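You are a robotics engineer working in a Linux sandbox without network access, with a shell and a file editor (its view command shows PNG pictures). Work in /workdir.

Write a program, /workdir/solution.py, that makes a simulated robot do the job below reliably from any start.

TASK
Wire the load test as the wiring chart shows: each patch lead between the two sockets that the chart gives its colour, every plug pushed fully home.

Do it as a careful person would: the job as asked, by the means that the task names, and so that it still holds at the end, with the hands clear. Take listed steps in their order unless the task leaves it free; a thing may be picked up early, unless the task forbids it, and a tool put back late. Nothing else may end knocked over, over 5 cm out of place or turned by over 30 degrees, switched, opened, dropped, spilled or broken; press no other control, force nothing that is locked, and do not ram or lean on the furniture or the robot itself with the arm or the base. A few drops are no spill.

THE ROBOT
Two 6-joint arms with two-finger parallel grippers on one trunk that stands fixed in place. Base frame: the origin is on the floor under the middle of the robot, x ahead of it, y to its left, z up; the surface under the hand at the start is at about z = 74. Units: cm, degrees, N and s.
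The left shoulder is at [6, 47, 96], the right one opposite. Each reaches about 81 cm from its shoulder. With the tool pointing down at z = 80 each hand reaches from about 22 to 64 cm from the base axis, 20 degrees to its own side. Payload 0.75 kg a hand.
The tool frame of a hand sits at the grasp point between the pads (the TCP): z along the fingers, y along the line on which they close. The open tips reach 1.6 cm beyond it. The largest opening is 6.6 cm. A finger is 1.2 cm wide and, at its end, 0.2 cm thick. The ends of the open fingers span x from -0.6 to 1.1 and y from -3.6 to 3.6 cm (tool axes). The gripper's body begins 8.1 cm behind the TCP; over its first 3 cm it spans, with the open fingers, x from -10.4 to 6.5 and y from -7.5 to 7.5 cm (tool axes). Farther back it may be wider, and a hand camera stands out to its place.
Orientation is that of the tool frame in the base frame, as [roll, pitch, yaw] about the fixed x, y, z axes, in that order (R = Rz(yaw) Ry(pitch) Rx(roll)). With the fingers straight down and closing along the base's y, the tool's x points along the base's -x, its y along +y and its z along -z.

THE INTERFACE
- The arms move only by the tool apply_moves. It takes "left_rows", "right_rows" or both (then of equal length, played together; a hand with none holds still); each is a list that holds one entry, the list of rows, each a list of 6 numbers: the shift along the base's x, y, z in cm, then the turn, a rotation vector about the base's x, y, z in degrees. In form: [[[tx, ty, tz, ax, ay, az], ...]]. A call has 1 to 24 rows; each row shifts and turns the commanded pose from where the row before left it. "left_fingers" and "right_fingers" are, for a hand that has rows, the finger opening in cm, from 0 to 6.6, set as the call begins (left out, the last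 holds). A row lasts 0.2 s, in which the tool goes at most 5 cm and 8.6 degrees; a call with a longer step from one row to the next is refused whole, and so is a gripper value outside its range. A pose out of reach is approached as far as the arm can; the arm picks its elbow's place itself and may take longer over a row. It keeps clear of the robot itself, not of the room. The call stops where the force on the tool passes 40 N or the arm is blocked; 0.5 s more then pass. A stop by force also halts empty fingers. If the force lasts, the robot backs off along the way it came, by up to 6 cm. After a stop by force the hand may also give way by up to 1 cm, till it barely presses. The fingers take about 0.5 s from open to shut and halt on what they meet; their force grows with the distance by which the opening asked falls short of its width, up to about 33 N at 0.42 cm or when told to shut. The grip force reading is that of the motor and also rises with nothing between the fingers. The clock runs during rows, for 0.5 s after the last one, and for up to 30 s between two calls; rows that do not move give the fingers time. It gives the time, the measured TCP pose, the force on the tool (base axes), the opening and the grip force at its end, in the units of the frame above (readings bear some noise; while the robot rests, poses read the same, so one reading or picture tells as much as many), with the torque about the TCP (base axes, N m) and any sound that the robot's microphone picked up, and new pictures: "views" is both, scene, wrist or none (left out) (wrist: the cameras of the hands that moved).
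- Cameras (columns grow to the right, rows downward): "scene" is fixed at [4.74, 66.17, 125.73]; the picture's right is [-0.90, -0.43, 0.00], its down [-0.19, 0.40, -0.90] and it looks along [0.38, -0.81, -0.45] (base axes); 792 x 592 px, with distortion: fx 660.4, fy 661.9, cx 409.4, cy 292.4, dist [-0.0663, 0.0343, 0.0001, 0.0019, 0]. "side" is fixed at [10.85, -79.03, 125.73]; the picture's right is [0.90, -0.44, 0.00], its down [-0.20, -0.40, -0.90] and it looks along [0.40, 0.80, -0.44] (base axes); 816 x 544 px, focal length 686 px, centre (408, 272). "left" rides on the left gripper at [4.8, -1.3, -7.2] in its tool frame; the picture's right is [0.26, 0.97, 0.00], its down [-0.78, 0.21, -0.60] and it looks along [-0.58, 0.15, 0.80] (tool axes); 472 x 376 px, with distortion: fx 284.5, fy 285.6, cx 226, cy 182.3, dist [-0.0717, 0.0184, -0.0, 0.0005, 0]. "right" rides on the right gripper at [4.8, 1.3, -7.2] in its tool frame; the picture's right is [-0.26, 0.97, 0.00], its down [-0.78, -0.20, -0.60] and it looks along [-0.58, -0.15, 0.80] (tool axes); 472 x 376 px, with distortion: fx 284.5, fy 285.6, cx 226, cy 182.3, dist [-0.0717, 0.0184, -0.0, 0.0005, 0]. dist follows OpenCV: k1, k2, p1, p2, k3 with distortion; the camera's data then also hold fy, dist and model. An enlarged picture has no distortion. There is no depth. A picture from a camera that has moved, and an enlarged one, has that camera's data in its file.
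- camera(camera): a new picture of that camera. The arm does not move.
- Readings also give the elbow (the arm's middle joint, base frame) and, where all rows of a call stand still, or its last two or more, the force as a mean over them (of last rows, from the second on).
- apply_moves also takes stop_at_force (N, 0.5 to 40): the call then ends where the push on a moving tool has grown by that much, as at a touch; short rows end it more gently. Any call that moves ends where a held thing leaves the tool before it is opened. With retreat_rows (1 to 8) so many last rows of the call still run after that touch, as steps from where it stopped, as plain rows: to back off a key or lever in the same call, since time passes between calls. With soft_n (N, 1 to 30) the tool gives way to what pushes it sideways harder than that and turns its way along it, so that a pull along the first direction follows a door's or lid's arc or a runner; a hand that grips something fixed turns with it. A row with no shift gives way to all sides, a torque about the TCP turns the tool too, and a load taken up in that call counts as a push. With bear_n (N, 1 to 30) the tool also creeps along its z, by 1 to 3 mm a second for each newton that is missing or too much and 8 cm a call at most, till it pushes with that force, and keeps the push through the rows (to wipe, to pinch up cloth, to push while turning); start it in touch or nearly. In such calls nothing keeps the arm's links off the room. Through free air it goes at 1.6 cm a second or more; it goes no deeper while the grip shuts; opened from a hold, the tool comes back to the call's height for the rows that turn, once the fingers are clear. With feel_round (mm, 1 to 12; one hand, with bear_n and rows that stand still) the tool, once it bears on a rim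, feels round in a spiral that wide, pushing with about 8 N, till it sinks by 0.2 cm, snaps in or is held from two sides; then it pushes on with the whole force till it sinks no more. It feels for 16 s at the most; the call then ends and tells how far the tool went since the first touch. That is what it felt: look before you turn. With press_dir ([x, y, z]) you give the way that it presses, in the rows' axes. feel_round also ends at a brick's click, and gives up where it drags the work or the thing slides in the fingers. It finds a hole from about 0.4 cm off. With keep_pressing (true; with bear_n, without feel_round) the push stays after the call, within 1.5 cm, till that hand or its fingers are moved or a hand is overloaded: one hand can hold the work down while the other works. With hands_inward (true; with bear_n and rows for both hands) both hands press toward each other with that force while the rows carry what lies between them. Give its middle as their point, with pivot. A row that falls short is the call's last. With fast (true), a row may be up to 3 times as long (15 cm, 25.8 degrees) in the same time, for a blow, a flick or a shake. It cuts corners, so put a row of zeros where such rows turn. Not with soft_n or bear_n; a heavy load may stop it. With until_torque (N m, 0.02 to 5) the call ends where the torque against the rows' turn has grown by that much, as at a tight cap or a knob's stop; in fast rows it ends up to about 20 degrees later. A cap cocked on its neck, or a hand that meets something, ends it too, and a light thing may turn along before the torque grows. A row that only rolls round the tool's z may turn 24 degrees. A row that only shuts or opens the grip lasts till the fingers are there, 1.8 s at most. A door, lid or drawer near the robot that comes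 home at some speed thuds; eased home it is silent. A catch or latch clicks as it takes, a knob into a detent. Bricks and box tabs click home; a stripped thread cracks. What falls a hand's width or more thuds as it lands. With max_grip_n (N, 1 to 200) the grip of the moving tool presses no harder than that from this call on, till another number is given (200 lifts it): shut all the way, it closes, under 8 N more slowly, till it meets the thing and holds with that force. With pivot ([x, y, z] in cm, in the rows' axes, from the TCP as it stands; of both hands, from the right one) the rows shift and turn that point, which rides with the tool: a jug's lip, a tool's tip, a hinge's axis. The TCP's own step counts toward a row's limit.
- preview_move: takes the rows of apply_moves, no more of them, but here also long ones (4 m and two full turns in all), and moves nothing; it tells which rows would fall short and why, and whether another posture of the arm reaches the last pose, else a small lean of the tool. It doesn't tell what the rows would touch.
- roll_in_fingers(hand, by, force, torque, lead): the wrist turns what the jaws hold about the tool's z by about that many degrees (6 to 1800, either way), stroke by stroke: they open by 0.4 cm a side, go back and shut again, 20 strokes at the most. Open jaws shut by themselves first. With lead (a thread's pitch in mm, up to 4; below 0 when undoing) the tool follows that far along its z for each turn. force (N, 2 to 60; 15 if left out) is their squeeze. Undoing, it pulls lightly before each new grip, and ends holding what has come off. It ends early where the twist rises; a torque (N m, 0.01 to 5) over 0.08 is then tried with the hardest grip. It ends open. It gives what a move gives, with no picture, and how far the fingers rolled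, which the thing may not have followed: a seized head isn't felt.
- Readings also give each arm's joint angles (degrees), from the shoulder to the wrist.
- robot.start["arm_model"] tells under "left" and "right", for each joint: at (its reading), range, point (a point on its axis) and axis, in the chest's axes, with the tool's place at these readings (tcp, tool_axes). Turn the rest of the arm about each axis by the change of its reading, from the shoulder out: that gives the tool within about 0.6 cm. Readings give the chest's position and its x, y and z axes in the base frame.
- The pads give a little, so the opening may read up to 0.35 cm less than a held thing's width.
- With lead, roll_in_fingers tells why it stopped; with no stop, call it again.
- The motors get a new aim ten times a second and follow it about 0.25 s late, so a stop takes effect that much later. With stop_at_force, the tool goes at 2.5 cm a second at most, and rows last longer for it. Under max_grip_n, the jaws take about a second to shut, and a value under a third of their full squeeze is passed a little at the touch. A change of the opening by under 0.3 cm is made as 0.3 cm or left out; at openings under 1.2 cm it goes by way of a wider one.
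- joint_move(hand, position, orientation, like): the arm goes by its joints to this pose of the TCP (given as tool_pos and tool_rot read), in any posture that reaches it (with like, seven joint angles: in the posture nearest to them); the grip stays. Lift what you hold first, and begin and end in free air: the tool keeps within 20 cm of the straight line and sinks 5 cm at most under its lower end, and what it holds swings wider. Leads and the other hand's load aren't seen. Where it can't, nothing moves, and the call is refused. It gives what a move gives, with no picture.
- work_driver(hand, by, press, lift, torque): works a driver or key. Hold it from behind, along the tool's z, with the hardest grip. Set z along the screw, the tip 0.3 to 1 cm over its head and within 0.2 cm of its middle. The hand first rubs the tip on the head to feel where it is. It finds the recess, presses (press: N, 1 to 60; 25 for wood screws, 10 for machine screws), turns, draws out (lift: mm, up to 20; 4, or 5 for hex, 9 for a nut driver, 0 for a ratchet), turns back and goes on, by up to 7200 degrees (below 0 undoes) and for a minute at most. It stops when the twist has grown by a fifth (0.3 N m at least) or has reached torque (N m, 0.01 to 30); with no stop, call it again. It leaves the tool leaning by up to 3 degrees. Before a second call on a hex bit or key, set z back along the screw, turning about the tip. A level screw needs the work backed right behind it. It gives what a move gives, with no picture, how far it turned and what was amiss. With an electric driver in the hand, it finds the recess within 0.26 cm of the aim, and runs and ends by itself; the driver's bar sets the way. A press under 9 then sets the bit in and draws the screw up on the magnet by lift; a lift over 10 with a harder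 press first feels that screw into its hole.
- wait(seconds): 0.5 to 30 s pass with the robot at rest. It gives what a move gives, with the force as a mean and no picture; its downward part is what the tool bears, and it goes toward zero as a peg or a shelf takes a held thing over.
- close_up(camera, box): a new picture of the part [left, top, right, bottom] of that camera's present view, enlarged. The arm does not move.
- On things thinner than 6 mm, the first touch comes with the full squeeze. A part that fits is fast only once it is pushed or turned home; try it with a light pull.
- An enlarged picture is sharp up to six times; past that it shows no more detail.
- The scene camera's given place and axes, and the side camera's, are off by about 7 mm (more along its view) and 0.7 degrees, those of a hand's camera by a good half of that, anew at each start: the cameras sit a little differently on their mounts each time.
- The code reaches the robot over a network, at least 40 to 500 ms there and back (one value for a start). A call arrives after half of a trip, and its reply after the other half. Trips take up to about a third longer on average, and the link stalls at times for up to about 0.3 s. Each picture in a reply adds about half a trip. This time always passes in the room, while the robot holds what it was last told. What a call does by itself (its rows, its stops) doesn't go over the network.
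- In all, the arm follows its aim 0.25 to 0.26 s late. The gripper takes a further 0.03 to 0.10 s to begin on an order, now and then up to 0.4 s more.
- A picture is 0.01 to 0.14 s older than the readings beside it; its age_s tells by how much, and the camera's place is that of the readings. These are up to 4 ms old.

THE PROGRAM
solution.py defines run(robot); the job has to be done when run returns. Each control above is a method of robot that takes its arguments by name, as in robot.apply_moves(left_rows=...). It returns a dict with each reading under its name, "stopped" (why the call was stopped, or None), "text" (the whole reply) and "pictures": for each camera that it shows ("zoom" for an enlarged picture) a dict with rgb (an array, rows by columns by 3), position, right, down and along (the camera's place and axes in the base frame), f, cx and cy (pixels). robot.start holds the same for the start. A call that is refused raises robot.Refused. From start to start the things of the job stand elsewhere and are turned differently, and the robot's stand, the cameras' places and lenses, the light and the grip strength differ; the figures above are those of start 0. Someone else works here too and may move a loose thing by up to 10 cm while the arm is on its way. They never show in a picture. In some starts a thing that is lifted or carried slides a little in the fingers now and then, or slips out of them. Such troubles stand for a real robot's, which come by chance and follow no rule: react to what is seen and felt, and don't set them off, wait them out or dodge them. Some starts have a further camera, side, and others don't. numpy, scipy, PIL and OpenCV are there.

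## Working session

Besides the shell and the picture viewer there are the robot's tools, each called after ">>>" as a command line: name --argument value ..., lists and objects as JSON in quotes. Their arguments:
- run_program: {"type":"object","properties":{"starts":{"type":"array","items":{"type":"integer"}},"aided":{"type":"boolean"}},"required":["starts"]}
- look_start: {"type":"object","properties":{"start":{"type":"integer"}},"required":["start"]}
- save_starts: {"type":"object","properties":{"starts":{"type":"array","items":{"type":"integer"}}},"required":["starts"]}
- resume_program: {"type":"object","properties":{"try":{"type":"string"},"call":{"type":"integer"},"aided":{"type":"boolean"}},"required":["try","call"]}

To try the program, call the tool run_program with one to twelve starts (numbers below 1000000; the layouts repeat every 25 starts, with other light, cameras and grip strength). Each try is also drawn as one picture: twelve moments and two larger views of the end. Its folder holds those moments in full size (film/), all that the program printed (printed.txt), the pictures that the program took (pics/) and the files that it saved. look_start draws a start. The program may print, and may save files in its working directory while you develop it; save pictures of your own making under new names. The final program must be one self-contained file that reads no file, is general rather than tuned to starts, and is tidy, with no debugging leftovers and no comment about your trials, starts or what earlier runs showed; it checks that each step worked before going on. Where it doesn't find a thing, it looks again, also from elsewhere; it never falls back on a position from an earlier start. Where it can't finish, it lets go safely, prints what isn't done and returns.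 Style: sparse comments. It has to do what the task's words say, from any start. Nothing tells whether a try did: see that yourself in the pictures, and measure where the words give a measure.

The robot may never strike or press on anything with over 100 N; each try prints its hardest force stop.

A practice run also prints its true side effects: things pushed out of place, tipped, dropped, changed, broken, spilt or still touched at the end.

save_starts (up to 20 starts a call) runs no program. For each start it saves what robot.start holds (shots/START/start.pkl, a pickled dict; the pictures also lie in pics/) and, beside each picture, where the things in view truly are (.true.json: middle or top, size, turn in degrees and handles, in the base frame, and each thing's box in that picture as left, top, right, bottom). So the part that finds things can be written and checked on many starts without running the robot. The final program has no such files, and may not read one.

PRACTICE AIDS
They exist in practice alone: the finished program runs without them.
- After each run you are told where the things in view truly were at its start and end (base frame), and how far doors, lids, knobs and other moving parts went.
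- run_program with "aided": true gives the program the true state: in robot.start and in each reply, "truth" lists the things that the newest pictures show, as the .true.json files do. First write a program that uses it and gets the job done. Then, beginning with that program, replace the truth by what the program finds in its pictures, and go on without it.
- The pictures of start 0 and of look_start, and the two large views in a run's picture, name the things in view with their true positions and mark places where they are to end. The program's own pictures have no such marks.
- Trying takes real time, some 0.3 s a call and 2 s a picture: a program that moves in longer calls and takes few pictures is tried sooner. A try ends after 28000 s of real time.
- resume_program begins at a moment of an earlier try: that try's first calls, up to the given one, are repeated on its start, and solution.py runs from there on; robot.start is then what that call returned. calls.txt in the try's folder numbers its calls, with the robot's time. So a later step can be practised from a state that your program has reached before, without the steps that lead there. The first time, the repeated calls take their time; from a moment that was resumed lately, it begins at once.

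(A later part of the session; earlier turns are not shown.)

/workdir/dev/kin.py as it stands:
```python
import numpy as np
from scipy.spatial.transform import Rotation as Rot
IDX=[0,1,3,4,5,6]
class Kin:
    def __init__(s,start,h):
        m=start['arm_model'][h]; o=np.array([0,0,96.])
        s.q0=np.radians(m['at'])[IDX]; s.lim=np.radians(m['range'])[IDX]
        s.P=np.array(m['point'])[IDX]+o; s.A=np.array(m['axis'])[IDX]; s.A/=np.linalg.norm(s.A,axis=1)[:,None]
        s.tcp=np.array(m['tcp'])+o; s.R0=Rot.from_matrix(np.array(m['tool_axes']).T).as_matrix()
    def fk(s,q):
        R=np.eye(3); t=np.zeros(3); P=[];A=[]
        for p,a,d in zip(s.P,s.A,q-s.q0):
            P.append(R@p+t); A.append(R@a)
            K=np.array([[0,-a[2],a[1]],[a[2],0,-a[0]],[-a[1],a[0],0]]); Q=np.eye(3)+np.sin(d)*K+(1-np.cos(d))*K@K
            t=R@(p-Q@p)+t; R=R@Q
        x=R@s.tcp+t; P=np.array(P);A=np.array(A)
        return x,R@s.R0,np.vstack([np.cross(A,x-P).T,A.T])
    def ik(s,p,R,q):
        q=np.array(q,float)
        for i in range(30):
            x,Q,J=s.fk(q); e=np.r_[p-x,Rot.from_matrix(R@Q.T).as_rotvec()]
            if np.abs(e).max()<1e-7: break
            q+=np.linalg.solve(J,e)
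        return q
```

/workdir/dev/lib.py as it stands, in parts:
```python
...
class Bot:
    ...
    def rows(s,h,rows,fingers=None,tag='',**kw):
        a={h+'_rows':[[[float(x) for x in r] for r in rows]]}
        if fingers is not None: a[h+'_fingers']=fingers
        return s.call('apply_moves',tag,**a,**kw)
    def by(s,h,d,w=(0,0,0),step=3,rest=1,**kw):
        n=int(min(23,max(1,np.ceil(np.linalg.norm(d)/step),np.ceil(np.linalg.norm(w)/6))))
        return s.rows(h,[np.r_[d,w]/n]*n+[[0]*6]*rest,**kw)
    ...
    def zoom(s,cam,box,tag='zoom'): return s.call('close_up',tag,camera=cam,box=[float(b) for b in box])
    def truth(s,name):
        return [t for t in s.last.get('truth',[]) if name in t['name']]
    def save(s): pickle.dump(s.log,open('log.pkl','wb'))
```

View /workdir/v/a.png

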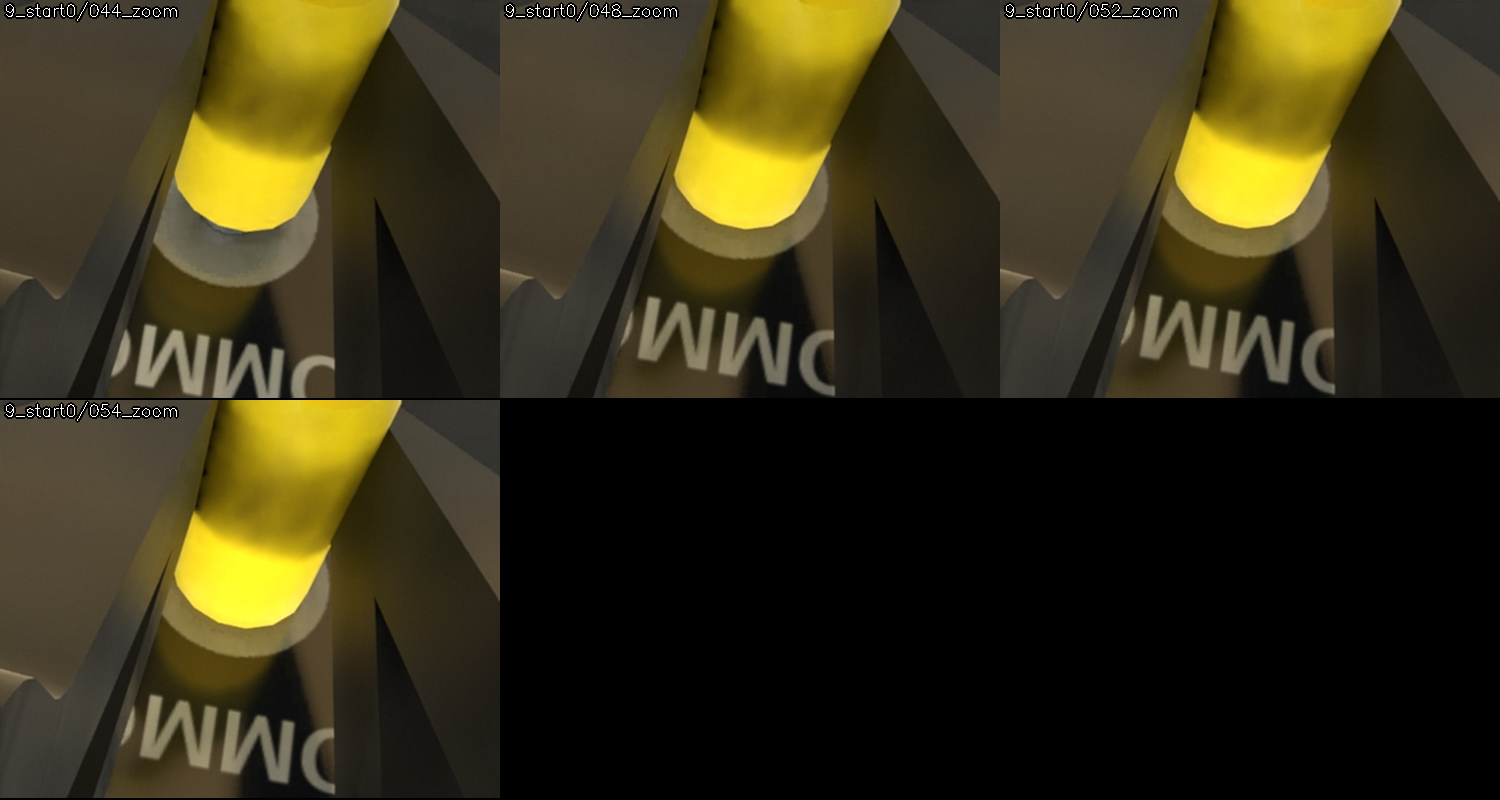

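```bash
cd /workdir; python3 - <<'E'
import sys; sys.path.insert(0,'dev')
from kin import *
import pickle
np.set_printoptions(precision=3,suppress=True,linewidth=170)
st=pickle.load(open('shots/0/start.pkl','rb')); h='left'; k=Kin(st,h)
L=[r for t,r in pickle.load(open(f'runs/009_start0/log.pkl','rb')) if 'left_tool_pos' in r]
D=[([0,0,0],[0,0,0]),([0.63,0.8,0.28],[ 0.17,-0.3,0.92])]+[([0.75,0.62,0.26],[-0.12,-0.56,0.64])]*7
for n,r in enumerate(L):
    q=np.radians(r[h+'_joint angles'])[IDX]; x,R,J=k.fk(q)
    F=np.array(r.get(h+'_mean force',r[h+'_ft_force'])); T=np.array(r[h+'_wrist_torque'])
    tau=J[:3].T@F/100+J[3:].T@T
    p=np.array(r[h+'_tool_pos']); Rm=Rot.from_euler('xyz',r[h+'_tool_rot'],degrees=True).as_matrix()
    qm=k.ik(p,Rm,q)
    if n==0: p0,R0=p,Rm; tau0=tau
    p0=p0+D[n][0]; R0=Rot.from_rotvec(D[n][1],degrees=True).as_matrix()@R0
    d=np.degrees(qm-k.ik(p0,R0,q))
    print(n,F,r[h+'_ft_force'],'tau',tau-tau0,'dq',d, r[h+'_joint angles'])
print(L[5]['text'])
E
```

```text
0 [-11.47   6.8    4.69] [-12.6, 6.4, 5.8] tau [0. 0. 0. 0. 0. 0.] dq [0. 0. 0. 0. 0. 0.] [41.5, 37.9, 0.0, 90.6, -29.2, 37.7, 66.1]
1 [-12.01   3.87   2.96] [-11.5, 2.0, 3.4] tau [ 1.412  0.904  0.189  0.357 -0.207 -0.049] dq [ 0.986  0.431 -0.317  0.48   0.151 -0.226] [41.5, 38.1, 0.0, 90.3, -29.2, 38.1, 66.0]
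2 [-13.07   0.83   2.59] [-14.1, 1.5, 2.9] tau [ 3.055  0.805 -0.24   0.752 -0.774  0.011] dq [ 1.848  0.588 -0.111  0.855  0.118  0.078] [41.4, 38.2, 0.0, 90.2, -29.2, 37.9, 66.2]
3 [-16.46  -0.32   4.69] [-16.1, -0.1, 4.5] tau [ 4.476  0.173 -0.025  0.909 -0.494 -0.02 ] dq [ 2.744  0.663  0.219  1.3    0.133 -0.453] [41.3, 38.2, 0.0, 90.2, -29.1, 37.7, 65.7]
4 [-24.82   4.76   3.18] [-25.4, 4.9, 3.1] tau [ 4.986  2.394  3.753  1.538  0.88  -0.085] dq [ 3.672  0.773  0.378  1.718  0.426 -0.432] [41.3, 38.3, 0.0, 90.0, -29.1, 37.9, 65.7]
5 [-23.09   1.5    1.06] [-23.8, 1.6, 1.2] tau [ 5.939  2.944  3.137  1.601  0.16  -0.149] dq [ 4.333  0.922  0.627  1.653 -0.084 -0.504] [40.9, 38.4, 0.0, 89.9, -29.5, 37.2, 65.5]
6 [-29.67   3.23   2.75] [-29.7, 3.0, 3.5] tau [ 7.172  3.102  4.89   2.065  1.056 -0.158] dq [ 5.306  1.034  0.744  2.259  0.489 -0.521] [40.9, 38.5, 0.0, 89.5, -29.0, 37.6, 65.2]
7 [-37.16   5.15   4.89] [-36.8, 4.9, 5.3] tau [ 8.619  3.179  6.811  2.696  1.968 -0.163] dq [ 6.254  1.12   0.907  2.839  1.043 -0.535] [40.9, 38.7, 0.0, 89.2, -28.9, 38.0, 65.3]
time: 47.7
left_tool_pos: [49.84, 16.87, 79.13]
left_tool_rot: [179.7, 25.0, -176.9]
left_ft_force: [-23.8, 1.6, 1.2]
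left_mean force: [-23.09, 1.5, 1.06]
left_wrist_torque: [-0.11, 0.15, -0.16]
left_width: 1.04
left_grasp_force: 32.8
left_joint angles: [40.9, 38.4, 0.0, 89.9, -29.5, 37.2, 65.5]
left_elbow: [23.6, 31.7, 115.79]
right_tool_pos: [25.02, -54.97, 110.26]
right_tool_rot: [179.7, -0.8, -179.9]
right_ft_force: [-0.3, 0.5, -0.1]
right_mean force: [-0.41, 0.32, 0.19]
right_wrist_torque: [0.04, 0.02, -0.01]
right_width: 6.6
right_grasp_force: 0.0
right_joint angles: [-22.7, -27.7, 0.0, 108.3, 0.0, 100.3, -22.9]
right_elbow: [-2.02, -43.69, 125.3]
left joints allow a turn about the tool's z of: [240.0, -110.0]
chest position: [-0.03, 0.01, 96.0]
chest axes: [[1.0, 0.0, 0.0004], [0.0, 1.0, 0.0001], [-0.0004, -0.0001, 1.0]]
heard: snap
```

```bash
cd /workdir; cat > solution.py <<'E'
import sys; sys.path.insert(0,'/workdir/dev')
from lib import *
from kin import *
def run(robot):
    b=Bot(robot); h='left'
    def tr():
        print('    ',[(t['centre'],t['yaw'],t['tilt']) for t in b.truth('yellow patch plug')][-1:],b.last[h+'_wrist_torque'],b.last.get('sound'))
    try:
        r=b.rows(h,[[0]*6]*6,bear_n=26,press_dir=[1,0,0],feel_round=5,views='wrist'); tr(); print(r['text'])
        b.zoom(h,[160,130,270,218])
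        r=b.rows(h,[[0]*6]*15,bear_n=28,press_dir=[1,0,0],soft_n=3,views='wrist'); tr(); print(r['text'])
        b.zoom(h,[160,130,270,218])
    finally: b.save()
E
```

```text
(no output)
```

>>> resume_program --try "runs/006_start0" --call 17 --aided true

```text
start 0: the program ran to its end; ended at 42 s after 4 calls; force stops 1, the hardest at 40 N; side effects: rg yellow lead b is still touched; rg yellow lead is still touched; picture: runs/010_start0/film.png
truly, at the start (base frame, cm): yellow patch lead middle [24.7, 12.9, 74.5]; yellow patch plug middle [32.5, 20.7, 74.6], turned -57.0 degrees; yellow patch plug middle [35.3, 16.7, 74.6], turned -60.0 degrees; red patch lead middle [26.1, 13.2, 74.2]; red patch plug middle [36.9, 10.1, 74.6], turned -119.0 degrees; red patch plug middle [34.5, 6.0, 74.6], turned -116.0 degrees; green patch lead middle [35.1, 3.1, 74.3]; green patch plug middle [46.5, 5.6, 74.6], turned -84.0 degrees; green patch plug middle [45.4, 1.4, 74.6], turned -88.0 degrees; black patch lead middle [37.3, -6.7, 74.3]; black patch plug middle [48.5, -7.6, 74.6], turned -105.0 degrees; black patch plug middle [47.1, -12.2, 74.6], turned -108.0 degrees; blue patch lead middle [32.9, -30.1, 74.3]; blue patch plug middle [43.7, -27.4, 74.6], turned -89.0 degrees; blue patch plug middle [43.9, -32.2, 74.6], turned -89.0 degrees; mains adapter box middle [39.1, -37.5, 76.0], turned -6.0 degrees
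truly, at the end (base frame, cm): yellow patch lead middle [40.1, 15.9, 78.8]; yellow patch plug middle [33.3, 28.1, 74.6], turned 17.0 degrees; yellow patch plug middle [50.7, 16.8, 78.2], turned -79.0 degrees; red patch lead middle [26.1, 13.2, 74.3]; red patch plug middle [36.9, 10.1, 74.6], turned -119.0 degrees; red patch plug middle [34.5, 6.0, 74.6], turned -116.0 degrees; green patch lead middle [35.1, 3.1, 74.3]; green patch plug middle [46.5, 5.6, 74.6], turned -84.0 degrees; green patch plug middle [45.4, 1.4, 74.6], turned -88.0 degrees; black patch lead middle [37.3, -6.7, 74.3]; black patch plug middle [48.5, -7.6, 74.6], turned -105.0 degrees; black patch plug middle [47.1, -12.2, 74.6], turned -108.0 degrees; blue patch lead middle [32.9, -30.1, 74.3]; blue patch plug middle [43.7, -27.4, 74.6], turned -89.0 degrees; blue patch plug middle [43.9, -32.2, 74.6], turned -89.0 degrees; burnt power module middle [34.1, 39.0, 74.9], turned -84.0 degrees
ime: 39.2
left_tool_pos: [48.57, 17.54, 79.38]
left_tool_rot: [178.4, 21.7, 178.4]
left_ft_force: [-21.7, 6.8, 2.5]
left_mean force: [-14.22, 0.79, -0.2]
left_wrist_torque: [-0.08, 0.36, 0.08]
left_width: 1.04
left_grasp_force: 33.2
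left_joint angles: [40.2, 36.5, 0.0, 92.0, -24.2, 37.8, 56.3]
left_elbow: [23.29, 32.42, 116.6]
right_tool_pos: [25.01, -54.95, 110.26]
right_tool_rot: [179.7, -0.8, -179.9]
right_ft_force: [-0.4, -0.2, 0.7]
right_mean force: [-0.38, 0.14, -0.01]
right_wrist_torque: [0.0, 0.02, 0.0]
right_width: 6.6
right_grasp_force: 0.0
right_joint angles: [-22.7, -27.7, 0.0, 108.3, 0.0, 100.3, -22.9]
right_elbow: [-1.99, -43.71, 125.3]
left joints allow a turn about the tool's z of: [230.0, -120.0]
the left tool went since the first touch: [0.46, 0.27, 0.55]
chest position: [-0.03, 0.02, 96.0]
chest axes: [[1.0, 0.0, 0.0004], [0.0, 1.0, -0.0001], [-0.0004, 0.0001, 1.0]]
2 zoom close_up real 1.2
3  left [50.72 16.82 80.39] [178.9, 22.1, 178.2] F [-23.37, 8.51, 6.76] w 1.04 32.9 stopped in row 8 (left hand): the force on the tool passed its limit at 40 N (the readings are from after the stop); the commanded pose is now the measured one t 41.5 real 5.3 {'stops so far': '1, the hardest at 40 N', 'stopped in row 8 (left hand)': 'the force on the tool passed its limit at 40 N (the readings are from after the stop); the commanded pose is now the measured one'}
     [([50.7, 16.8, 78.2], -79.0, 17)] [-0.04, 0.0, -0.06] None
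time: 41.5
left_tool_pos: [50.72, 16.82, 80.39]
left_tool_rot: [178.9, 22.1, 178.2]
left_ft_force: [-0.7, -0.2, -1.0]
left_mean force: [-23.37, 8.51, 6.76]
left_wrist_torque: [-0.04, 0.0, -0.06]
left_width: 1.04
left_grasp_force: 32.9
left_joint angles: [39.2, 38.3, 0.0, 86.1, -22.0, 40.5, 52.5]
left_elbow: [24.01, 32.28, 115.81]
right_tool_pos: [25.01, -54.95, 110.26]
right_tool_rot: [179.7, -0.8, -179.9]
right_ft_force: [0.0, 0.7, 0.7]
right_mean force: [-0.4, 0.29, 0.28]
right_wrist_torque: [-0.02, 0.02, 0.0]
right_width: 6.6
right_grasp_force: 0.2
right_joint angles: [-22.7, -27.7, 0.0, 108.3, 0.0, 100.3, -22.9]
right_elbow: [-1.99, -43.71, 125.3]
left joints allow a turn about the tool's z of: [220.0, -120.0]
chest position: [0.01, 0.01, 96.0]
chest axes: [[1.0, 0.0, 0.0], [0.0, 1.0, 0.0], [0.0, 0.0, 1.0]]
stops so far: 1, the hardest at 40 N
stopped in row 8 (left hand): the force on the tool passed its limit at 40 N (the readings are from after the stop); the commanded pose is now the measured one
4 zoom close_up real 1.2
```

>>> resume_program --try "runs/008_start0" --call 23 --aided true

```text
start 0: the program ran to its end; ended at 37 s after 4 calls; force stops 0; side effects: rg yellow lead b is still touched; picture: runs/011_start0/film.png
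truly, at the start (base frame, cm): yellow patch lead middle [24.7, 12.9, 74.5]; yellow patch plug middle [32.5, 20.7, 74.6], turned -57.0 degrees; yellow patch plug middle [35.3, 16.7, 74.6], turned -60.0 degrees; red patch lead middle [26.1, 13.2, 74.2]; red patch plug middle [36.9, 10.1, 74.6], turned -119.0 degrees; red patch plug middle [34.5, 6.0, 74.6], turned -116.0 degrees; green patch lead middle [35.1, 3.1, 74.3]; green patch plug middle [46.5, 5.6, 74.6], turned -84.0 degrees; green patch plug middle [45.4, 1.4, 74.6], turned -88.0 degrees; black patch lead middle [37.3, -6.7, 74.3]; black patch plug middle [48.5, -7.6, 74.6], turned -105.0 degrees; black patch plug middle [47.1, -12.2, 74.6], turned -108.0 degrees; blue patch lead middle [32.9, -30.1, 74.3]; blue patch plug middle [43.7, -27.4, 74.6], turned -89.0 degrees; blue patch plug middle [43.9, -32.2, 74.6], turned -89.0 degrees; mains adapter box middle [39.1, -37.5, 76.0], turned -6.0 degrees
truly, at the end (base frame, cm): yellow patch lead middle [36.8, 15.3, 75.6]; yellow patch plug middle [33.6, 27.9, 74.6], turned -3.0 degrees; yellow patch plug middle [50.5, 16.8, 77.9], turned -91.0 degrees; red patch lead middle [26.1, 13.2, 74.3]; red patch plug middle [36.9, 10.1, 74.6], turned -119.0 degrees; red patch plug middle [34.5, 6.0, 74.6], turned -116.0 degrees; green patch lead middle [35.1, 3.1, 74.3]; green patch plug middle [46.5, 5.6, 74.6], turned -84.0 degrees; green patch plug middle [45.4, 1.4, 74.6], turned -88.0 degrees; black patch lead middle [37.3, -6.7, 74.3]; black patch plug middle [48.5, -7.6, 74.6], turned -105.0 degrees; black patch plug middle [47.1, -12.2, 74.6], turned -108.0 degrees; blue patch lead middle [32.9, -30.1, 74.3]; blue patch plug middle [43.7, -27.4, 74.6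], turned -89.0 degrees; blue patch plug middle [43.9, -32.2, 74.6], turned -89.0 degrees; burnt power module middle [34.1, 39.0, 74.9], turned -84.0 degrees
 7.89, 6.15] w 1.06 33.4 stopped in row 6 (left hand): it sank and bears again, or is held from two sides; the commanded pose is now the measured one t 32.5 real 7.1 {'the left tool went since the first touch': [0.74, -0.03, -0.14], 'stopped in row 6 (left hand)': 'it sank and bears again, or is held from two sides; the commanded pose is now the measured one'}
     [([50.4, 16.8, 77.9], -90.0, 93)] [-0.03, 0.01, 0.0] None
time: 32.5
left_tool_pos: [49.3, 16.78, 79.05]
left_tool_rot: [178.1, 22.1, -177.8]
left_ft_force: [-2.6, 0.7, 4.6]
left_mean force: [-14.97, 7.89, 6.15]
left_wrist_torque: [-0.03, 0.01, 0.0]
left_width: 1.06
left_grasp_force: 33.4
left_joint angles: [41.0, 39.0, 0.0, 88.0, -25.5, 40.7, 61.2]
left_elbow: [23.7, 31.58, 115.59]
right_tool_pos: [25.01, -54.97, 110.27]
right_tool_rot: [179.7, -0.8, -179.9]
right_ft_force: [-0.4, 0.2, 0.2]
right_mean force: [-0.4, 0.27, -0.06]
right_wrist_torque: [-0.01, 0.03, 0.02]
right_width: 6.6
right_grasp_force: 0.0
right_joint angles: [-22.7, -27.7, 0.0, 108.3, 0.0, 100.3, -22.9]
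right_elbow: [-2.02, -43.69, 125.3]
left joints allow a turn about the tool's z of: [230.0, -110.0]
the left tool went since the first touch: [0.74, -0.03, -0.14]
chest position: [0.0, 0.01, 96.0]
chest axes: [[1.0, 0.0, 0.0002], [0.0, 1.0, 0.0], [-0.0002, 0.0, 1.0]]
stopped in row 6 (left hand): it sank and bears again, or is held from two sides; the commanded pose is now the measured one
2 zoom close_up real 1.4
3  left [49.72 16.81 78.98] [176.1, 17.9, 179.9] F [-27.27, 12.36, 7.67] w 1.06 33.2 None t 36.3 real 5.9 
     [([50.5, 16.8, 77.9], -91.0, 92)] [0.04, 0.14, 0.24] None
time: 36.3
left_tool_pos: [49.72, 16.81, 78.98]
left_tool_rot: [176.1, 17.9, 179.9]
left_ft_force: [-31.2, 9.9, 5.1]
left_mean force: [-27.27, 12.36, 7.67]
left_wrist_torque: [0.04, 0.14, 0.24]
left_width: 1.06
left_grasp_force: 33.2
left_joint angles: [40.0, 41.0, 0.0, 82.9, -20.0, 46.4, 53.1]
left_elbow: [24.51, 31.51, 114.71]
right_tool_pos: [25.01, -54.97, 110.26]
right_tool_rot: [179.7, -0.8, -179.9]
right_ft_force: [-0.7, 0.7, 0.9]
right_mean force: [-0.42, 0.2, 0.02]
right_wrist_torque: [0.04, 0.03, -0.03]
right_width: 6.6
right_grasp_force: 0.0
right_joint angles: [-22.7, -27.7, 0.0, 108.3, 0.0, 100.3, -22.9]
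right_elbow: [-2.02, -43.69, 125.3]
left joints allow a turn about the tool's z of: [220.0, -120.0]
chest position: [-0.06, 0.0, 96.0]
chest axes: [[1.0, 0.0, 0.0007], [0.0, 1.0, -0.0001], [-0.0007, 0.0001, 1.0]]
4 zoom close_up real 0.8
```

```bash
cd /workdir; for D in $(ls -d runs/* | tail -2); do grep -v "^right\|^left\|^chest\|^time" $D/printed.txt; done
```

```text
1  left [48.57 17.54 79.38] [178.4, 21.7, 178.4] F [-14.22, 0.79, -0.2] w 1.04 33.2 None t 39.2 real 30.9 {'the left tool went since the first touch': [0.46, 0.27, 0.55]}
     [([49.4, 17.5, 77.8], -88.0, 69)] [-0.08, 0.36, 0.08] None
the left tool went since the first touch: [0.46, 0.27, 0.55]
2 zoom close_up real 1.2
3  left [50.72 16.82 80.39] [178.9, 22.1, 178.2] F [-23.37, 8.51, 6.76] w 1.04 32.9 stopped in row 8 (left hand): the force on the tool passed its limit at 40 N (the readings are from after the stop); the commanded pose is now the measured one t 41.5 real 5.3 {'stops so far': '1, the hardest at 40 N', 'stopped in row 8 (left hand)': 'the force on the tool passed its limit at 40 N (the readings are from after the stop); the commanded pose is now the measured one'}
     [([50.7, 16.8, 78.2], -79.0, 17)] [-0.04, 0.0, -0.06] None
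stops so far: 1, the hardest at 40 N
stopped in row 8 (left hand): the force on the tool passed its limit at 40 N (the readings are from after the stop); the commanded pose is now the measured one
4 zoom close_up real 1.2
1  left [49.3  16.78 79.05] [178.1, 22.1, -177.8] F [-14.97, 7.89, 6.15] w 1.06 33.4 stopped in row 6 (left hand): it sank and bears again, or is held from two sides; the commanded pose is now the measured one t 32.5 real 7.1 {'the left tool went since the first touch': [0.74, -0.03, -0.14], 'stopped in row 6 (left hand)': 'it sank and bears again, or is held from two sides; the commanded pose is now the measured one'}
     [([50.4, 16.8, 77.9], -90.0, 93)] [-0.03, 0.01, 0.0] None
the left tool went since the first touch: [0.74, -0.03, -0.14]
stopped in row 6 (left hand): it sank and bears again, or is held from two sides; the commanded pose is now the measured one
2 zoom close_up real 1.4
3  left [49.72 16.81 78.98] [176.1, 17.9, 179.9] F [-27.27, 12.36, 7.67] w 1.06 33.2 None t 36.3 real 5.9 
     [([50.5, 16.8, 77.9], -91.0, 92)] [0.04, 0.14, 0.24] None
4 zoom close_up real 0.8
```

```bash
cd /workdir; cat runs/009_start0/calls.txt | tail -12; cat > solution.py <<'E'
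import sys; sys.path.insert(0,'/workdir/dev')
from lib import *
from kin import *
def run(robot):
    b=Bot(robot); h='left'; C=[]
    def mv(d,w=(0,0,0),**k):
        r=b.by(h,d,w,rest=4,**k); C.append((d,w,r))
    try:
        mv([0,0,0])
        for i in range(3): mv([-.75,-.62,-.26],[.12,.56,-.64])
        for d in ([0,.6,0],[0,.6,0],[0,-.6,0],[0,-.6,0],[0,-.6,0],[0,-.6,0],[0,.6,0],[0,.6,0]): mv(d)
        for d in (1,1,-1,-1,-1,-1,1,1): mv([0,0,.25*d])
        for d in (1,1,-1,-1): mv([.4*d,0,0])
        mv([-.75,-.62,-.26],[.12,.56,-.64])
        mv([0,0,0],fingers=2.5)
        mv([-5,0,5])
        for d in [1]*8+[-1]*8+[1]*4: mv([.2*d,0,0])
        for d in [1]*5+[-1]*8+[1]*4: mv([0,.2*d,0])
        for d in [1]*5+[-1]*8+[1]*4: mv([0,0,.2*d])
    finally: b.save(); pickle.dump(C,open('c.pkl','wb'))
E
```

```text
30 36.1 s apply_moves
31 37.6 s apply_moves
32 40.0 s apply_moves
33 42.5 s apply_moves
34 42.7 s close_up
35 45.2 s apply_moves
36 47.7 s apply_moves
37 47.9 s close_up
38 50.4 s apply_moves
39 52.8 s apply_moves
40 53.0 s close_up
41 53.2 s close_up
```

>>> resume_program --try "runs/009_start0" --call 36 --aided true

```text
start 0: the program ran to its end; ended at 180 s after 81 calls; force stops 0; side effects: none; picture: runs/012_start0/film.png
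truly, at the start (base frame, cm): yellow patch lead middle [24.7, 12.9, 74.5]; yellow patch plug middle [32.5, 20.7, 74.6], turned -57.0 degrees; yellow patch plug middle [35.3, 16.7, 74.6], turned -60.0 degrees; red patch lead middle [26.1, 13.2, 74.2]; red patch plug middle [36.9, 10.1, 74.6], turned -119.0 degrees; red patch plug middle [34.5, 6.0, 74.6], turned -116.0 degrees; green patch lead middle [35.1, 3.1, 74.3]; green patch plug middle [46.5, 5.6, 74.6], turned -84.0 degrees; green patch plug middle [45.4, 1.4, 74.6], turned -88.0 degrees; black patch lead middle [37.3, -6.7, 74.3]; black patch plug middle [48.5, -7.6, 74.6], turned -105.0 degrees; black patch plug middle [47.1, -12.2, 74.6], turned -108.0 degrees; blue patch lead middle [32.9, -30.1, 74.3]; blue patch plug middle [43.7, -27.4, 74.6], turned -89.0 degrees; blue patch plug middle [43.9, -32.2, 74.6], turned -89.0 degrees; mains adapter box middle [39.1, -37.5, 76.0], turned -6.0 degrees
truly, at the end (base frame, cm): yellow patch lead middle [36.9, 15.3, 75.8]; yellow patch plug middle [33.4, 27.9, 74.6], turned -6.0 degrees; yellow patch plug middle [50.9, 16.8, 78.0], turned -91.0 degrees; red patch lead middle [26.1, 13.2, 74.3]; red patch plug middle [36.9, 10.1, 74.6], turned -119.0 degrees; red patch plug middle [34.5, 6.0, 74.6], turned -116.0 degrees; green patch lead middle [35.1, 3.1, 74.3]; green patch plug middle [46.5, 5.6, 74.6], turned -84.0 degrees; green patch plug middle [45.4, 1.4, 74.6], turned -88.0 degrees; black patch lead middle [37.3, -6.7, 74.3]; black patch plug middle [48.5, -7.6, 74.6], turned -105.0 degrees; black patch plug middle [47.1, -12.2, 74.6], turned -108.0 degrees; blue patch lead middle [32.9, -30.1, 74.3]; blue patch plug middle [43.7, -27.4, 74.6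], turned -89.0 degrees; blue patch plug middle [43.9, -32.2, 74.6], turned -89.0 degrees; burnt power module middle [34.1, 39.0, 74.9], turned -84.0 degrees
54 0.0 None t 142.9 real 1.1 
59  left [46.66 17.92 84.5 ] [179.6, 25.5, -175.3] F [-4.18, 4.7, 1.01] w 2.54 0.1 None t 144.5 real 1.8 
60  left [46.59 17.65 84.48] [179.6, 25.5, -175.4] F [-4.46, 4.95, 1.04] w 2.54 0.0 None t 146.1 real 1.1 
61  left [46.59 17.63 84.48] [179.6, 25.5, -175.4] F [-0.84, 1.51, 0.6] w 2.54 0.0 None t 147.7 real 1.1 
62  left [46.61 17.56 84.46] [179.7, 25.6, -175.5] F [2.33, -2.22, 0.41] w 2.54 0.0 None t 149.3 real 1.0 
63  left [46.46 17.66 84.29] [179.7, 25.4, -175.6] F [2.44, -3.3, -0.18] w 2.54 0.0 None t 150.9 real 1.0 
64  left [46.37 17.74 84.16] [179.6, 25.3, -175.7] F [2.96, -4.09, -0.71] w 2.54 0.0 None t 152.6 real 1.8 
65  left [46.42 17.82 84.15] [179.6, 25.3, -175.6] F [2.97, -3.8, -1.97] w 2.54 0.1 None t 154.2 real 1.1 
66  left [46.29 17.95 84.12] [179.2, 25.0, -175.7] F [3.01, -3.71, -3.24] w 2.54 0.1 None t 155.8 real 1.0 
67  left [46.28 17.99 84.23] [179.1, 25.0, -175.7] F [3.22, -3.8, -3.59] w 2.54 0.0 None t 157.5 real 1.4 
68  left [46.25 18.03 84.46] [179.1, 25.0, -175.7] F [3.36, -4.01, -3.51] w 2.54 0.0 None t 159.2 real 1.0 
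69  left [46.22 18.1  84.56] [179.0, 24.8, -175.7] F [2.0, -2.44, -3.76] w 2.54 0.1 None t 160.8 real 1.8 
70  left [46.23 18.09 84.59] [179.0, 24.9, -175.7] F [1.71, -2.03, -2.27] w 2.54 0.0 None t 162.4 real 1.1 
71  left [46.3  17.98 84.63] [179.3, 25.1, -175.8] F [1.12, -1.59, -0.64] w 2.54 0.1 None t 164.1 real 1.4 
72  left [46.38 17.93 84.68] [179.5, 25.3, -175.7] F [1.83, -1.58, 0.38] w 2.54 0.1 None t 165.7 real 1.0 
73  left [46.42 17.89 84.69] [179.7, 25.5, -175.7] F [0.84, -0.64, 0.87] w 2.54 0.0 None t 167.3 real 1.1 
74  left [46.46 17.84 84.7 ] [179.9, 25.6, -175.6] F [-0.68, 0.43, 1.83] w 2.54 0.2 None t 169.0 real 1.1 
75  left [46.55 17.79 84.7 ] [-179.8, 25.8, -175.4] F [0.45, -0.64, 2.46] w 2.54 0.1 None t 170.6 real 2.0 
76  left [46.57 17.75 84.42] [-179.8, 25.8, -175.4] F [0.41, -0.42, 2.55] w 2.54 0.1 None t 172.2 real 1.1 
77  left [46.52 17.85 84.27] [-179.8, 25.9, -175.3] F [0.83, -0.49, 2.31] w 2.54 0.1 None t 173.8 real 1.1 
78  left [46.47 17.89 84.24] [-179.9, 25.7, -175.2] F [-2.06, 1.46, 1.16] w 2.54 0.0 None t 175.4 real 1.4 
79  left [46.35 17.97 84.18] [179.8, 25.4, -175.4] F [-2.71, 1.47, 0.39] w 2.54 0.2 None t 177.1 real 1.3 
80  left [46.34 18.01 84.18] [179.7, 25.4, -175.4] F [-3.18, 2.46, -0.02] w 2.54 0.2 None t 178.7 real 1.5 
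81  left [46.29 18.08 84.18] [179.3, 25.1, -175.5] F [-2.08, 1.91, -1.15] w 2.54 0.0 None t 180.4 real 2.0
```

```bash
cd /workdir; D=$(ls -d runs/* | tail -1); python3 - $D <<'E'
import sys; sys.path.insert(0,'dev')
from kin import *
import pickle
np.set_printoptions(precision=2,suppress=True,linewidth=190)
st=pickle.load(open('shots/0/start.pkl','rb')); h='left'; k=Kin(st,h)
C=pickle.load(open(sys.argv[1]+'/c.pkl','rb'))
for n,(d,w,r) in enumerate(C):
    q=np.radians(r[h+'_joint angles'])[IDX]; x,R,J=k.fk(q)
    F=np.array(r.get(h+'_mean force',r[h+'_ft_force'])); T=np.array(r[h+'_wrist_torque'])
    tau=J[:3].T@F/100+J[3:].T@T
    p=np.array(r[h+'_tool_pos']); Rm=Rot.from_euler('xyz',r[h+'_tool_rot'],degrees=True).as_matrix()
    if n==0: p0,R0=x,R; tau0=tau
    p0=p0+d; R0=Rot.from_rotvec(w,degrees=True).as_matrix()@R0
    dq=np.degrees(q-k.ik(p0,R0,q))
    print(n,np.array(d),p,F,'tau',tau,'dq',dq,r['stopped'] or '')
E
```

```text
0 [0 0 0] [49.83 16.86 79.12] [-23.62   0.84   1.63] tau [ 6.85  2.28  6.31  2.21  2.07 -0.06] dq [0. 0. 0. 0. 0. 0.] 
1 [-0.75 -0.62 -0.26] [49.83 16.85 79.12] [-18.49  -0.17   2.41] tau [ 5.73  1.13  4.43  1.85  1.4  -0.02] dq [-0.99 -0.12 -0.19 -0.44 -0.11  0.41] 
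2 [-0.75 -0.62 -0.26] [49.83 16.85 79.13] [-13.52  -1.15   3.27] tau [ 4.65  0.07  2.71  1.3   0.94 -0.08] dq [-1.98 -0.27 -0.34 -0.9  -0.33  0.43] 
3 [-0.75 -0.62 -0.26] [49.82 16.85 79.14] [-7.9  -1.72  2.32] tau [ 3.13 -0.32  1.18  0.86  0.34  0.02] dq [-2.97 -0.45 -0.53 -1.39 -0.56  0.58] 
4 [0.  0.6 0. ] [49.82 16.86 79.12] [-4.53 -5.9   2.9 ] tau [ 3.82 -1.48 -0.89  0.77 -0.63  0.11] dq [-2.43  0.16 -1.45 -1.25 -0.13  0.7 ] 
5 [0.  0.6 0. ] [49.78 16.94 79.09] [  0.7  -10.84  -1.38] tau [ 4.56 -0.48 -2.32  0.65 -1.92  0.  ] dq [-2.09  0.25 -1.55 -1.41 -1.1   0.44] 
6 [ 0.  -0.6  0. ] [49.79 16.94 79.16] [-6.6  -3.03 -3.66] tau [ 3.57  2.43  2.19  0.91 -0.02 -0.18] dq [-2.63 -0.34 -0.55 -1.45 -1.33  0.2 ] 
7 [ 0.  -0.6  0. ] [49.8  16.9  79.18] [-10.45   0.69  -0.66] tau [ 3.1   1.78  3.29  0.91  0.94 -0.21] dq [-2.97 -0.65 -0.13 -1.39 -0.86  0.08] 
8 [ 0.  -0.6  0. ] [49.82 16.86 79.2 ] [-13.69   4.53   2.8 ] tau [ 2.32  0.74  4.03  0.88  1.8  -0.15] dq [-3.39 -0.97  0.42 -1.54 -0.61  0.27] 
9 [ 0.  -0.6  0. ] [49.85 16.79 79.21] [-18.71   9.12   6.23] tau [ 1.78  0.03  5.42  0.94  2.98 -0.11] dq [-3.71 -1.11  0.7  -1.58  0.13  0.17] 
10 [0.  0.6 0. ] [49.85 16.77 79.17] [-10.55   0.1    6.67] tau [ 3.02 -1.98  1.16  0.74  0.98  0.03] dq [-3.19 -0.47 -0.48 -1.34  0.59  0.27] 
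11 [0.  0.6 0. ] [49.86 16.81 79.14] [-6.91 -3.57  4.86] tau [ 3.51 -1.95 -0.24  0.75 -0.02  0.09] dq [-2.87 -0.25 -0.93 -1.29  0.04  0.38] 
12 [0.   0.   0.25] [49.85 16.83 79.15] [-5.63 -4.89  1.35] tau [ 3.77 -0.41  0.11  0.76 -0.27  0.01] dq [-2.87  0.05 -0.81 -1.48 -0.24  0.42] 
13 [0.   0.   0.25] [49.85 16.83 79.15] [-5.74 -3.3  -0.82] tau [ 3.26  0.82  1.05  0.8  -0.1  -0.05] dq [-2.87  0.35 -0.8  -1.57 -0.52  0.35] 
14 [ 0.    0.   -0.25] [49.85 16.84 79.16] [-3.8  -4.65 -0.74] tau [ 3.22  0.51  0.3   0.69 -0.37 -0.07] dq [-2.87  0.05 -0.81 -1.38 -0.34  0.12] 
15 [ 0.    0.   -0.25] [49.85 16.83 79.15] [-6.21 -3.09  2.2 ] tau [ 3.26 -0.5   0.54  0.74  0.06 -0.06] dq [-2.87 -0.25 -0.73 -1.19 -0.16 -0.02] 
16 [ 0.    0.   -0.25] [49.86 16.83 79.14] [-7.72 -2.76  5.05] tau [ 3.54 -1.81  0.16  0.72  0.14 -0.04] dq [-2.87 -0.65 -0.74 -1.2   0.01  0.24] 
17 [ 0.    0.   -0.25] [49.87 16.82 79.12] [-10.52  -1.59   8.58] tau [ 3.79 -3.17  0.19  0.76  0.53  0.01] dq [-2.87 -0.96 -0.54 -1.21  0.08  0.2 ] 
18 [0.   0.   0.25] [49.86 16.83 79.12] [-11.44   0.2    5.82] tau [ 3.39 -1.66  1.43  0.82  0.74 -0.01] dq [-2.87 -0.65 -0.54 -1.5  -0.19  0.54] 
19 [0.   0.   0.25] [49.85 16.83 79.12] [-8.17 -2.53  3.22] tau [ 3.55 -0.86  0.78  0.78  0.22 -0.01] dq [-2.87 -0.35 -0.53 -1.59 -0.46  0.78] 
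20 [0.4 0.  0. ] [49.85 16.84 79.14] [-14.03   2.94   2.22] tau [ 3.06  0.89  3.88  1.08  1.54 -0.07] dq [-2.63 -0.78  0.24 -1.54 -0.62  0.79] 
21 [0.4 0.  0. ] [49.87 16.83 79.14] [-19.9    6.14   5.1 ] tau [3.32 0.45 5.4  1.39 2.59 0.02] dq [-2.3  -1.02  0.61 -1.38 -0.29  0.79] 
22 [-0.4  0.   0. ] [49.87 16.83 79.14] [-13.33   0.77   4.7 ] tau [ 3.67 -0.65  2.53  1.11  1.17  0.02] dq [-2.63 -0.58 -0.26 -1.04 -0.02  0.09] 
23 [-0.4  0.   0. ] [49.86 16.84 79.13] [-5.45 -4.88  3.74] tau [ 3.78 -1.7  -0.64  0.7  -0.44 -0.01] dq [-2.97 -0.25 -0.73 -1.19 -0.16 -0.02] 
24 [-0.75 -0.62 -0.26] [49.85 16.84 79.14] [-0.26 -4.97  2.18] tau [ 2.31 -1.56 -1.66  0.18 -0.86 -0.07] dq [-3.86 -0.56 -0.67 -2.   -0.51  0.54] 
25 [0 0 0] [50.36 17.58 79.08] [ 1.95 -3.35 -0.94] tau [ 0.9  -0.06 -1.    0.04 -0.67 -0.01] dq [-4.86 -0.56 -0.47 -2.4  -0.91  0.54] 
26 [-5  0  5] [45.92 17.87 83.91] [ 4.95 -4.22 -2.91] tau [ 0.37  0.63 -1.48 -0.24 -1.14 -0.12] dq [-5.83 -0.17 -0.75 -2.51 -0.76 -0.25] 
27 [0.2 0.  0. ] [45.89 17.87 83.92] [ 2.73 -2.22 -2.49] tau [ 0.18  0.75 -0.57 -0.13 -0.62 -0.08] dq [-5.63 -0.46 -0.4  -2.53 -0.72  0.07] 
28 [0.2 0.  0. ] [45.89 17.86 83.94] [ 1.45 -1.38 -1.68] tau [ 0.17  0.61 -0.19 -0.06 -0.29 -0.06] dq [-5.43 -0.66 -0.04 -2.65 -0.79  0.39] 
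29 [0.2 0.  0. ] [45.89 17.81 83.95] [-2.51  1.25 -1.4 ] tau [0.2  0.93 1.3  0.29 0.41 0.05] dq [-5.23 -0.86  0.31 -2.57 -0.86  0.62] 
30 [0.2 0.  0. ] [46.08 17.77 84.09] [-3.03  2.43 -0.59] tau [-0.13  0.71  1.52  0.2   0.7   0.03] dq [-5.13 -1.05  0.38 -2.59 -0.94  0.74] 
31 [0.2 0.  0. ] [46.36 17.73 84.34] [-4.47  3.3   0.  ] tau [-0.03  0.57  1.88  0.29  0.9   0.03] dq [-5.14 -1.25  0.24 -2.52 -1.01  0.56] 
32 [0.2 0.  0. ] [46.53 17.77 84.41] [-4.39  3.44  0.17] tau [-0.11  0.47  1.82  0.23  0.9   0.02] dq [-5.14 -1.46  0.4  -2.54 -0.99  0.48] 
33 [0.2 0.  0. ] [46.85 17.77 84.58] [-4.92  3.94  0.66] tau [-0.16  0.29  1.9   0.24  1.    0.02] dq [-5.25 -1.46  0.07 -2.46 -0.97  0.29] 
34 [0.2 0.  0. ] [47.03 17.74 84.62] [-5.27  3.96  0.72] tau [-0.1   0.33  2.02  0.28  1.09  0.03] dq [-5.16 -1.46  0.05 -2.38 -0.85  0.31] 
35 [-0.2  0.   0. ] [47.05 17.74 84.62] [-1.33  1.1   0.35] tau [-0.05 -0.05  0.43  0.1   0.22  0.03] dq [-5.45 -1.26 -0.33 -2.26 -0.77 -0.01] 
36 [-0.2  0.   0. ] [47.04 17.78 84.58] [ 2.37 -1.45  1.11] tau [-0.1  -0.82 -1.24 -0.19 -0.46 -0.01] dq [-5.64 -1.06 -0.6  -2.24 -0.69 -0.12] 
37 [-0.2  0.   0. ] [46.9  17.92 84.42] [ 3.13 -2.58  0.32] tau [ 0.16 -0.51 -1.4  -0.19 -0.64 -0.05] dq [-5.84 -0.85 -0.56 -2.22 -0.71 -0.24] 
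38 [-0.2  0.   0. ] [46.77 17.98 84.29] [ 4.09 -2.91 -0.74] tau [ 0.01 -0.19 -1.5  -0.19 -0.83 -0.01] dq [-5.93 -0.65 -0.72 -2.19 -0.74 -0.26] 
39 [-0.2  0.   0. ] [46.56 18.13 84.06] [ 4.95 -3.55 -1.34] tau [ 0.01  0.03 -1.65 -0.27 -0.92 -0.04] dq [-6.03 -0.46 -0.49 -2.27 -0.76 -0.28] 
40 [-0.2  0.   0. ] [46.26 18.16 83.84] [ 5.44 -3.9  -2.25] tau [-0.    0.39 -1.61 -0.22 -1.01 -0.02] dq [-6.03 -0.36 -0.44 -2.25 -0.79 -0.21] 
41 [-0.2  0.   0. ] [46.09 18.1  83.76] [ 6.01 -4.44 -2.54] tau [ 0.03  0.45 -1.8  -0.25 -1.12 -0.03] dq [-6.03 -0.16 -0.5  -2.23 -0.72 -0.23] 
42 [-0.2  0.   0. ] [45.9  18.   83.81] [ 5.04 -4.33 -2.43] tau [ 0.28  0.43 -1.62 -0.16 -1.09 -0.02] dq [-6.03 -0.17 -0.55 -2.31 -0.76 -0.15] 
43 [0.2 0.  0. ] [45.89 17.99 83.82] [ 4.22 -3.71 -2.09] tau [ 0.23  0.43 -1.3  -0.14 -0.86 -0.02] dq [-5.73 -0.46 -0.2  -2.43 -0.82  0.17] 
44 [0.2 0.  0. ] [45.89 17.98 83.85] [ 0.01 -0.21 -2.22] tau [ 0.04  1.02  0.55  0.16 -0.01  0.05] dq [-5.53 -0.66  0.16 -2.55 -0.89  0.39] 
45 [0.2 0.  0. ] [45.99 17.91 83.97] [-2.57  1.88 -1.12] tau [-0.01  0.87  1.41  0.23  0.53  0.03] dq [-5.33 -0.86  0.31 -2.57 -0.96  0.62] 
46 [0.2 0.  0. ] [46.18 17.79 84.14] [-3.56  2.57 -0.31] tau [-0.02  0.65  1.62  0.22  0.77  0.02] dq [-5.33 -1.05  0.28 -2.59 -1.04  0.54] 
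47 [0.  0.2 0. ] [46.26 17.87 84.15] [-1.38  0.26 -0.48] tau [0.25 0.36 0.55 0.15 0.19 0.04] dq [-5.26 -0.83 -0.14 -2.54 -0.91  0.6 ] 
48 [0.  0.2 0. ] [46.33 17.94 84.11] [ 2.5  -2.97 -0.97] tau [ 0.38  0.01 -1.1   0.01 -0.69  0.09] dq [-5.19 -0.6  -0.44 -2.48 -0.88  0.56] 
49 [0.  0.2 0. ] [46.35 18.28 83.92] [ 3.86 -4.66 -2.11] tau [ 0.67  0.33 -1.5   0.04 -1.04  0.09] dq [-5.41 -0.38 -0.45 -2.42 -0.86  0.42] 
50 [0.  0.2 0. ] [46.3  18.43 83.8 ] [ 4.36 -4.89 -2.91] tau [ 0.6   0.66 -1.45  0.08 -1.09  0.11] dq [-5.33 -0.16 -0.55 -2.36 -0.93  0.39] 
51 [0.  0.2 0. ] [46.27 18.57 83.75] [ 4.93 -5.24 -2.71] tau [ 0.6   0.53 -1.7  -0.04 -1.14  0.06] dq [-5.26 -0.03 -0.65 -2.31 -0.81  0.46] 
52 [ 0.  -0.2  0. ] [46.27 18.58 83.76] [ 2.3  -2.24 -1.83] tau [ 0.21  0.45 -0.66  0.05 -0.58  0.07] dq [-5.43 -0.26 -0.25 -2.36 -1.03  0.39] 
53 [ 0.  -0.2  0. ] [46.28 18.59 83.79] [-0.24 -0.23 -2.33] tau [ 0.18  1.08  0.64  0.17 -0.02  0.01] dq [-5.61 -0.58  0.15 -2.42 -1.16  0.32] 
54 [ 0.  -0.2  0. ] [46.33 18.62 83.88] [-1.88  1.72 -1.68] tau [-0.11  1.05  1.34  0.18  0.42 -0.01] dq [-5.79 -0.8   0.36 -2.48 -1.18  0.26] 
55 [ 0.  -0.2  0. ] [46.35 18.6  83.94] [-2.11  2.49 -1.42] tau [-0.33  1.04  1.53  0.13  0.59 -0.04] dq [-5.96 -1.03  0.66 -2.54 -1.21  0.2 ] 
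56 [ 0.  -0.2  0. ] [46.5  18.42 84.2 ] [-2.52  3.24 -0.92] tau [-0.54  0.87  1.65  0.14  0.73 -0.01] dq [-6.03 -1.25  0.48 -2.49 -1.04  0.14] 
57 [ 0.  -0.2  0. ] [46.57 18.27 84.33] [-3.42  4.05  0.46] tau [-0.55  0.31  1.65 -0.    0.9  -0.09] dq [-6.2  -1.48  0.59 -2.55 -1.17  0.08] 
58 [ 0.  -0.2  0. ] [46.66 17.92 84.5 ] [-4.18  4.7   1.01] tau [-0.61  0.19  1.87  0.03  1.11 -0.07] dq [-6.08 -1.51  0.41 -2.61 -1.2   0.02] 
59 [ 0.  -0.2  0. ] [46.59 17.65 84.48] [-4.46  4.95  1.04] tau [-0.58  0.19  1.96  0.06  1.13 -0.09] dq [-5.94 -1.54  0.43 -2.67 -1.13 -0.03] 
60 [0.  0.2 0. ] [46.59 17.63 84.48] [-0.84  1.51  0.6 ] tau [-0.32 -0.09  0.42 -0.11  0.34 -0.07] dq [-5.78 -1.31  0.01 -2.51 -0.9   0.02] 
61 [0.  0.2 0. ] [46.61 17.56 84.46] [ 2.33 -2.22  0.41] tau [ 0.21 -0.49 -1.17 -0.15 -0.52 -0.02] dq [-5.6  -1.08 -0.31 -2.45 -0.97  0.08] 
62 [0.  0.2 0. ] [46.46 17.66 84.29] [ 2.44 -3.3  -0.18] tau [ 0.57 -0.32 -1.31 -0.05 -0.71  0.02] dq [-5.43 -0.85 -0.42 -2.39 -0.94  0.14] 
63 [0.  0.2 0. ] [46.37 17.74 84.16] [ 2.96 -4.09 -0.71] tau [ 0.72 -0.17 -1.48 -0.02 -0.87  0.03] dq [-5.26 -0.63 -0.54 -2.34 -0.81  0.2 ] 
64 [0.  0.  0.2] [46.42 17.82 84.15] [ 2.97 -3.8  -1.97] tau [ 0.63  0.36 -1.15  0.02 -0.88  0.05] dq [-5.36 -0.4  -0.37 -2.48 -1.07  0.39] 
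65 [0.  0.  0.2] [46.29 17.95 84.12] [ 3.01 -3.71 -3.24] tau [ 0.64  0.95 -0.8   0.06 -0.9   0.01] dq [-5.36 -0.18 -0.29 -2.43 -0.94  0.39] 
66 [0.  0.  0.2] [46.28 17.99 84.23] [ 3.22 -3.8  -3.59] tau [ 0.59  1.11 -0.75  0.1  -0.91  0.04] dq [-5.36 -0.16 -0.22 -2.47 -1.    0.39] 
67 [0.  0.  0.2] [46.25 18.03 84.46] [ 3.36 -4.01 -3.51] tau [ 0.6   1.05 -0.86  0.11 -0.95  0.07] dq [-5.36 -0.24 -0.14 -2.52 -1.07  0.38] 
68 [0.  0.  0.2] [46.22 18.1  84.56] [ 2.   -2.44 -3.76] tau [ 0.42  1.41 -0.06  0.12 -0.58  0.01] dq [-5.36 -0.23 -0.06 -2.46 -1.03  0.37] 
69 [ 0.   0.  -0.2] [46.23 18.09 84.59] [ 1.71 -2.03 -2.27] tau [ 0.3   0.9  -0.16  0.07 -0.36 -0.01] dq [-5.36 -0.44 -0.14 -2.32 -0.77  0.18] 
70 [ 0.   0.  -0.2] [46.3  17.98 84.63] [ 1.12 -1.59 -0.64] tau [ 0.3   0.2  -0.38  0.04 -0.27 -0.02] dq [-5.36 -0.66 -0.22 -2.27 -0.8  -0.01] 
71 [ 0.   0.  -0.2] [46.38 17.93 84.68] [ 1.83 -1.58  0.38] tau [ 0.09 -0.35 -0.86 -0.09 -0.35 -0.01] dq [-5.46 -0.88 -0.29 -2.33 -0.84 -0.01] 
72 [ 0.   0.  -0.2] [46.42 17.89 84.69] [ 0.84 -0.64  0.87] tau [ 0.04 -0.46 -0.55 -0.09 -0.16 -0.05] dq [-5.46 -1.1  -0.37 -2.28 -0.77 -0.11] 
73 [ 0.   0.  -0.2] [46.46 17.84 84.7 ] [-0.68  0.43  1.83] tau [ 0.01 -0.72 -0.18 -0.04  0.16 -0.02] dq [-5.46 -1.33 -0.34 -2.24 -0.71 -0.1 ] 
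74 [ 0.   0.  -0.2] [46.55 17.79 84.7 ] [ 0.45 -0.64  2.46] tau [ 0.14 -1.23 -0.94 -0.13 -0.17 -0.03] dq [-5.46 -1.55 -0.4  -2.39 -0.75  0.1 ] 
75 [ 0.   0.  -0.2] [46.57 17.75 84.42] [ 0.41 -0.42  2.55] tau [ 0.03 -1.23 -0.88 -0.14 -0.1  -0.01] dq [-5.46 -1.48 -0.47 -2.44 -0.89  0.1 ] 
76 [ 0.   0.  -0.2] [46.52 17.85 84.27] [ 0.83 -0.49  2.31] tau [-0.04 -1.16 -0.94 -0.2  -0.14 -0.04] dq [-5.46 -1.61 -0.13 -2.59 -0.93  0.39] 
77 [0.  0.  0.2] [46.47 17.89 84.24] [-2.06  1.46  1.16] tau [-0.02 -0.33  0.49  0.1   0.36  0.05] dq [-5.46 -1.38 -0.07 -2.64 -1.09  0.6 ] 
78 [0.  0.  0.2] [46.35 17.97 84.18] [-2.71  1.47  0.39] tau [0.17 0.05 0.83 0.18 0.39 0.05] dq [-5.46 -1.15 -0.   -2.49 -0.95  0.4 ] 
79 [0.  0.  0.2] [46.34 18.01 84.18] [-3.18  2.46 -0.02] tau [-0.1   0.39  1.34  0.22  0.63  0.06] dq [-5.46 -0.93 -0.04 -2.54 -1.11  0.5 ] 
80 [0.  0.  0.2] [46.29 18.08 84.18] [-2.08  1.91 -1.15] tau [-0.17  0.81  1.26  0.18  0.47  0.03] dq [-5.46 -0.7   0.03 -2.48 -0.97  0.39] 
```

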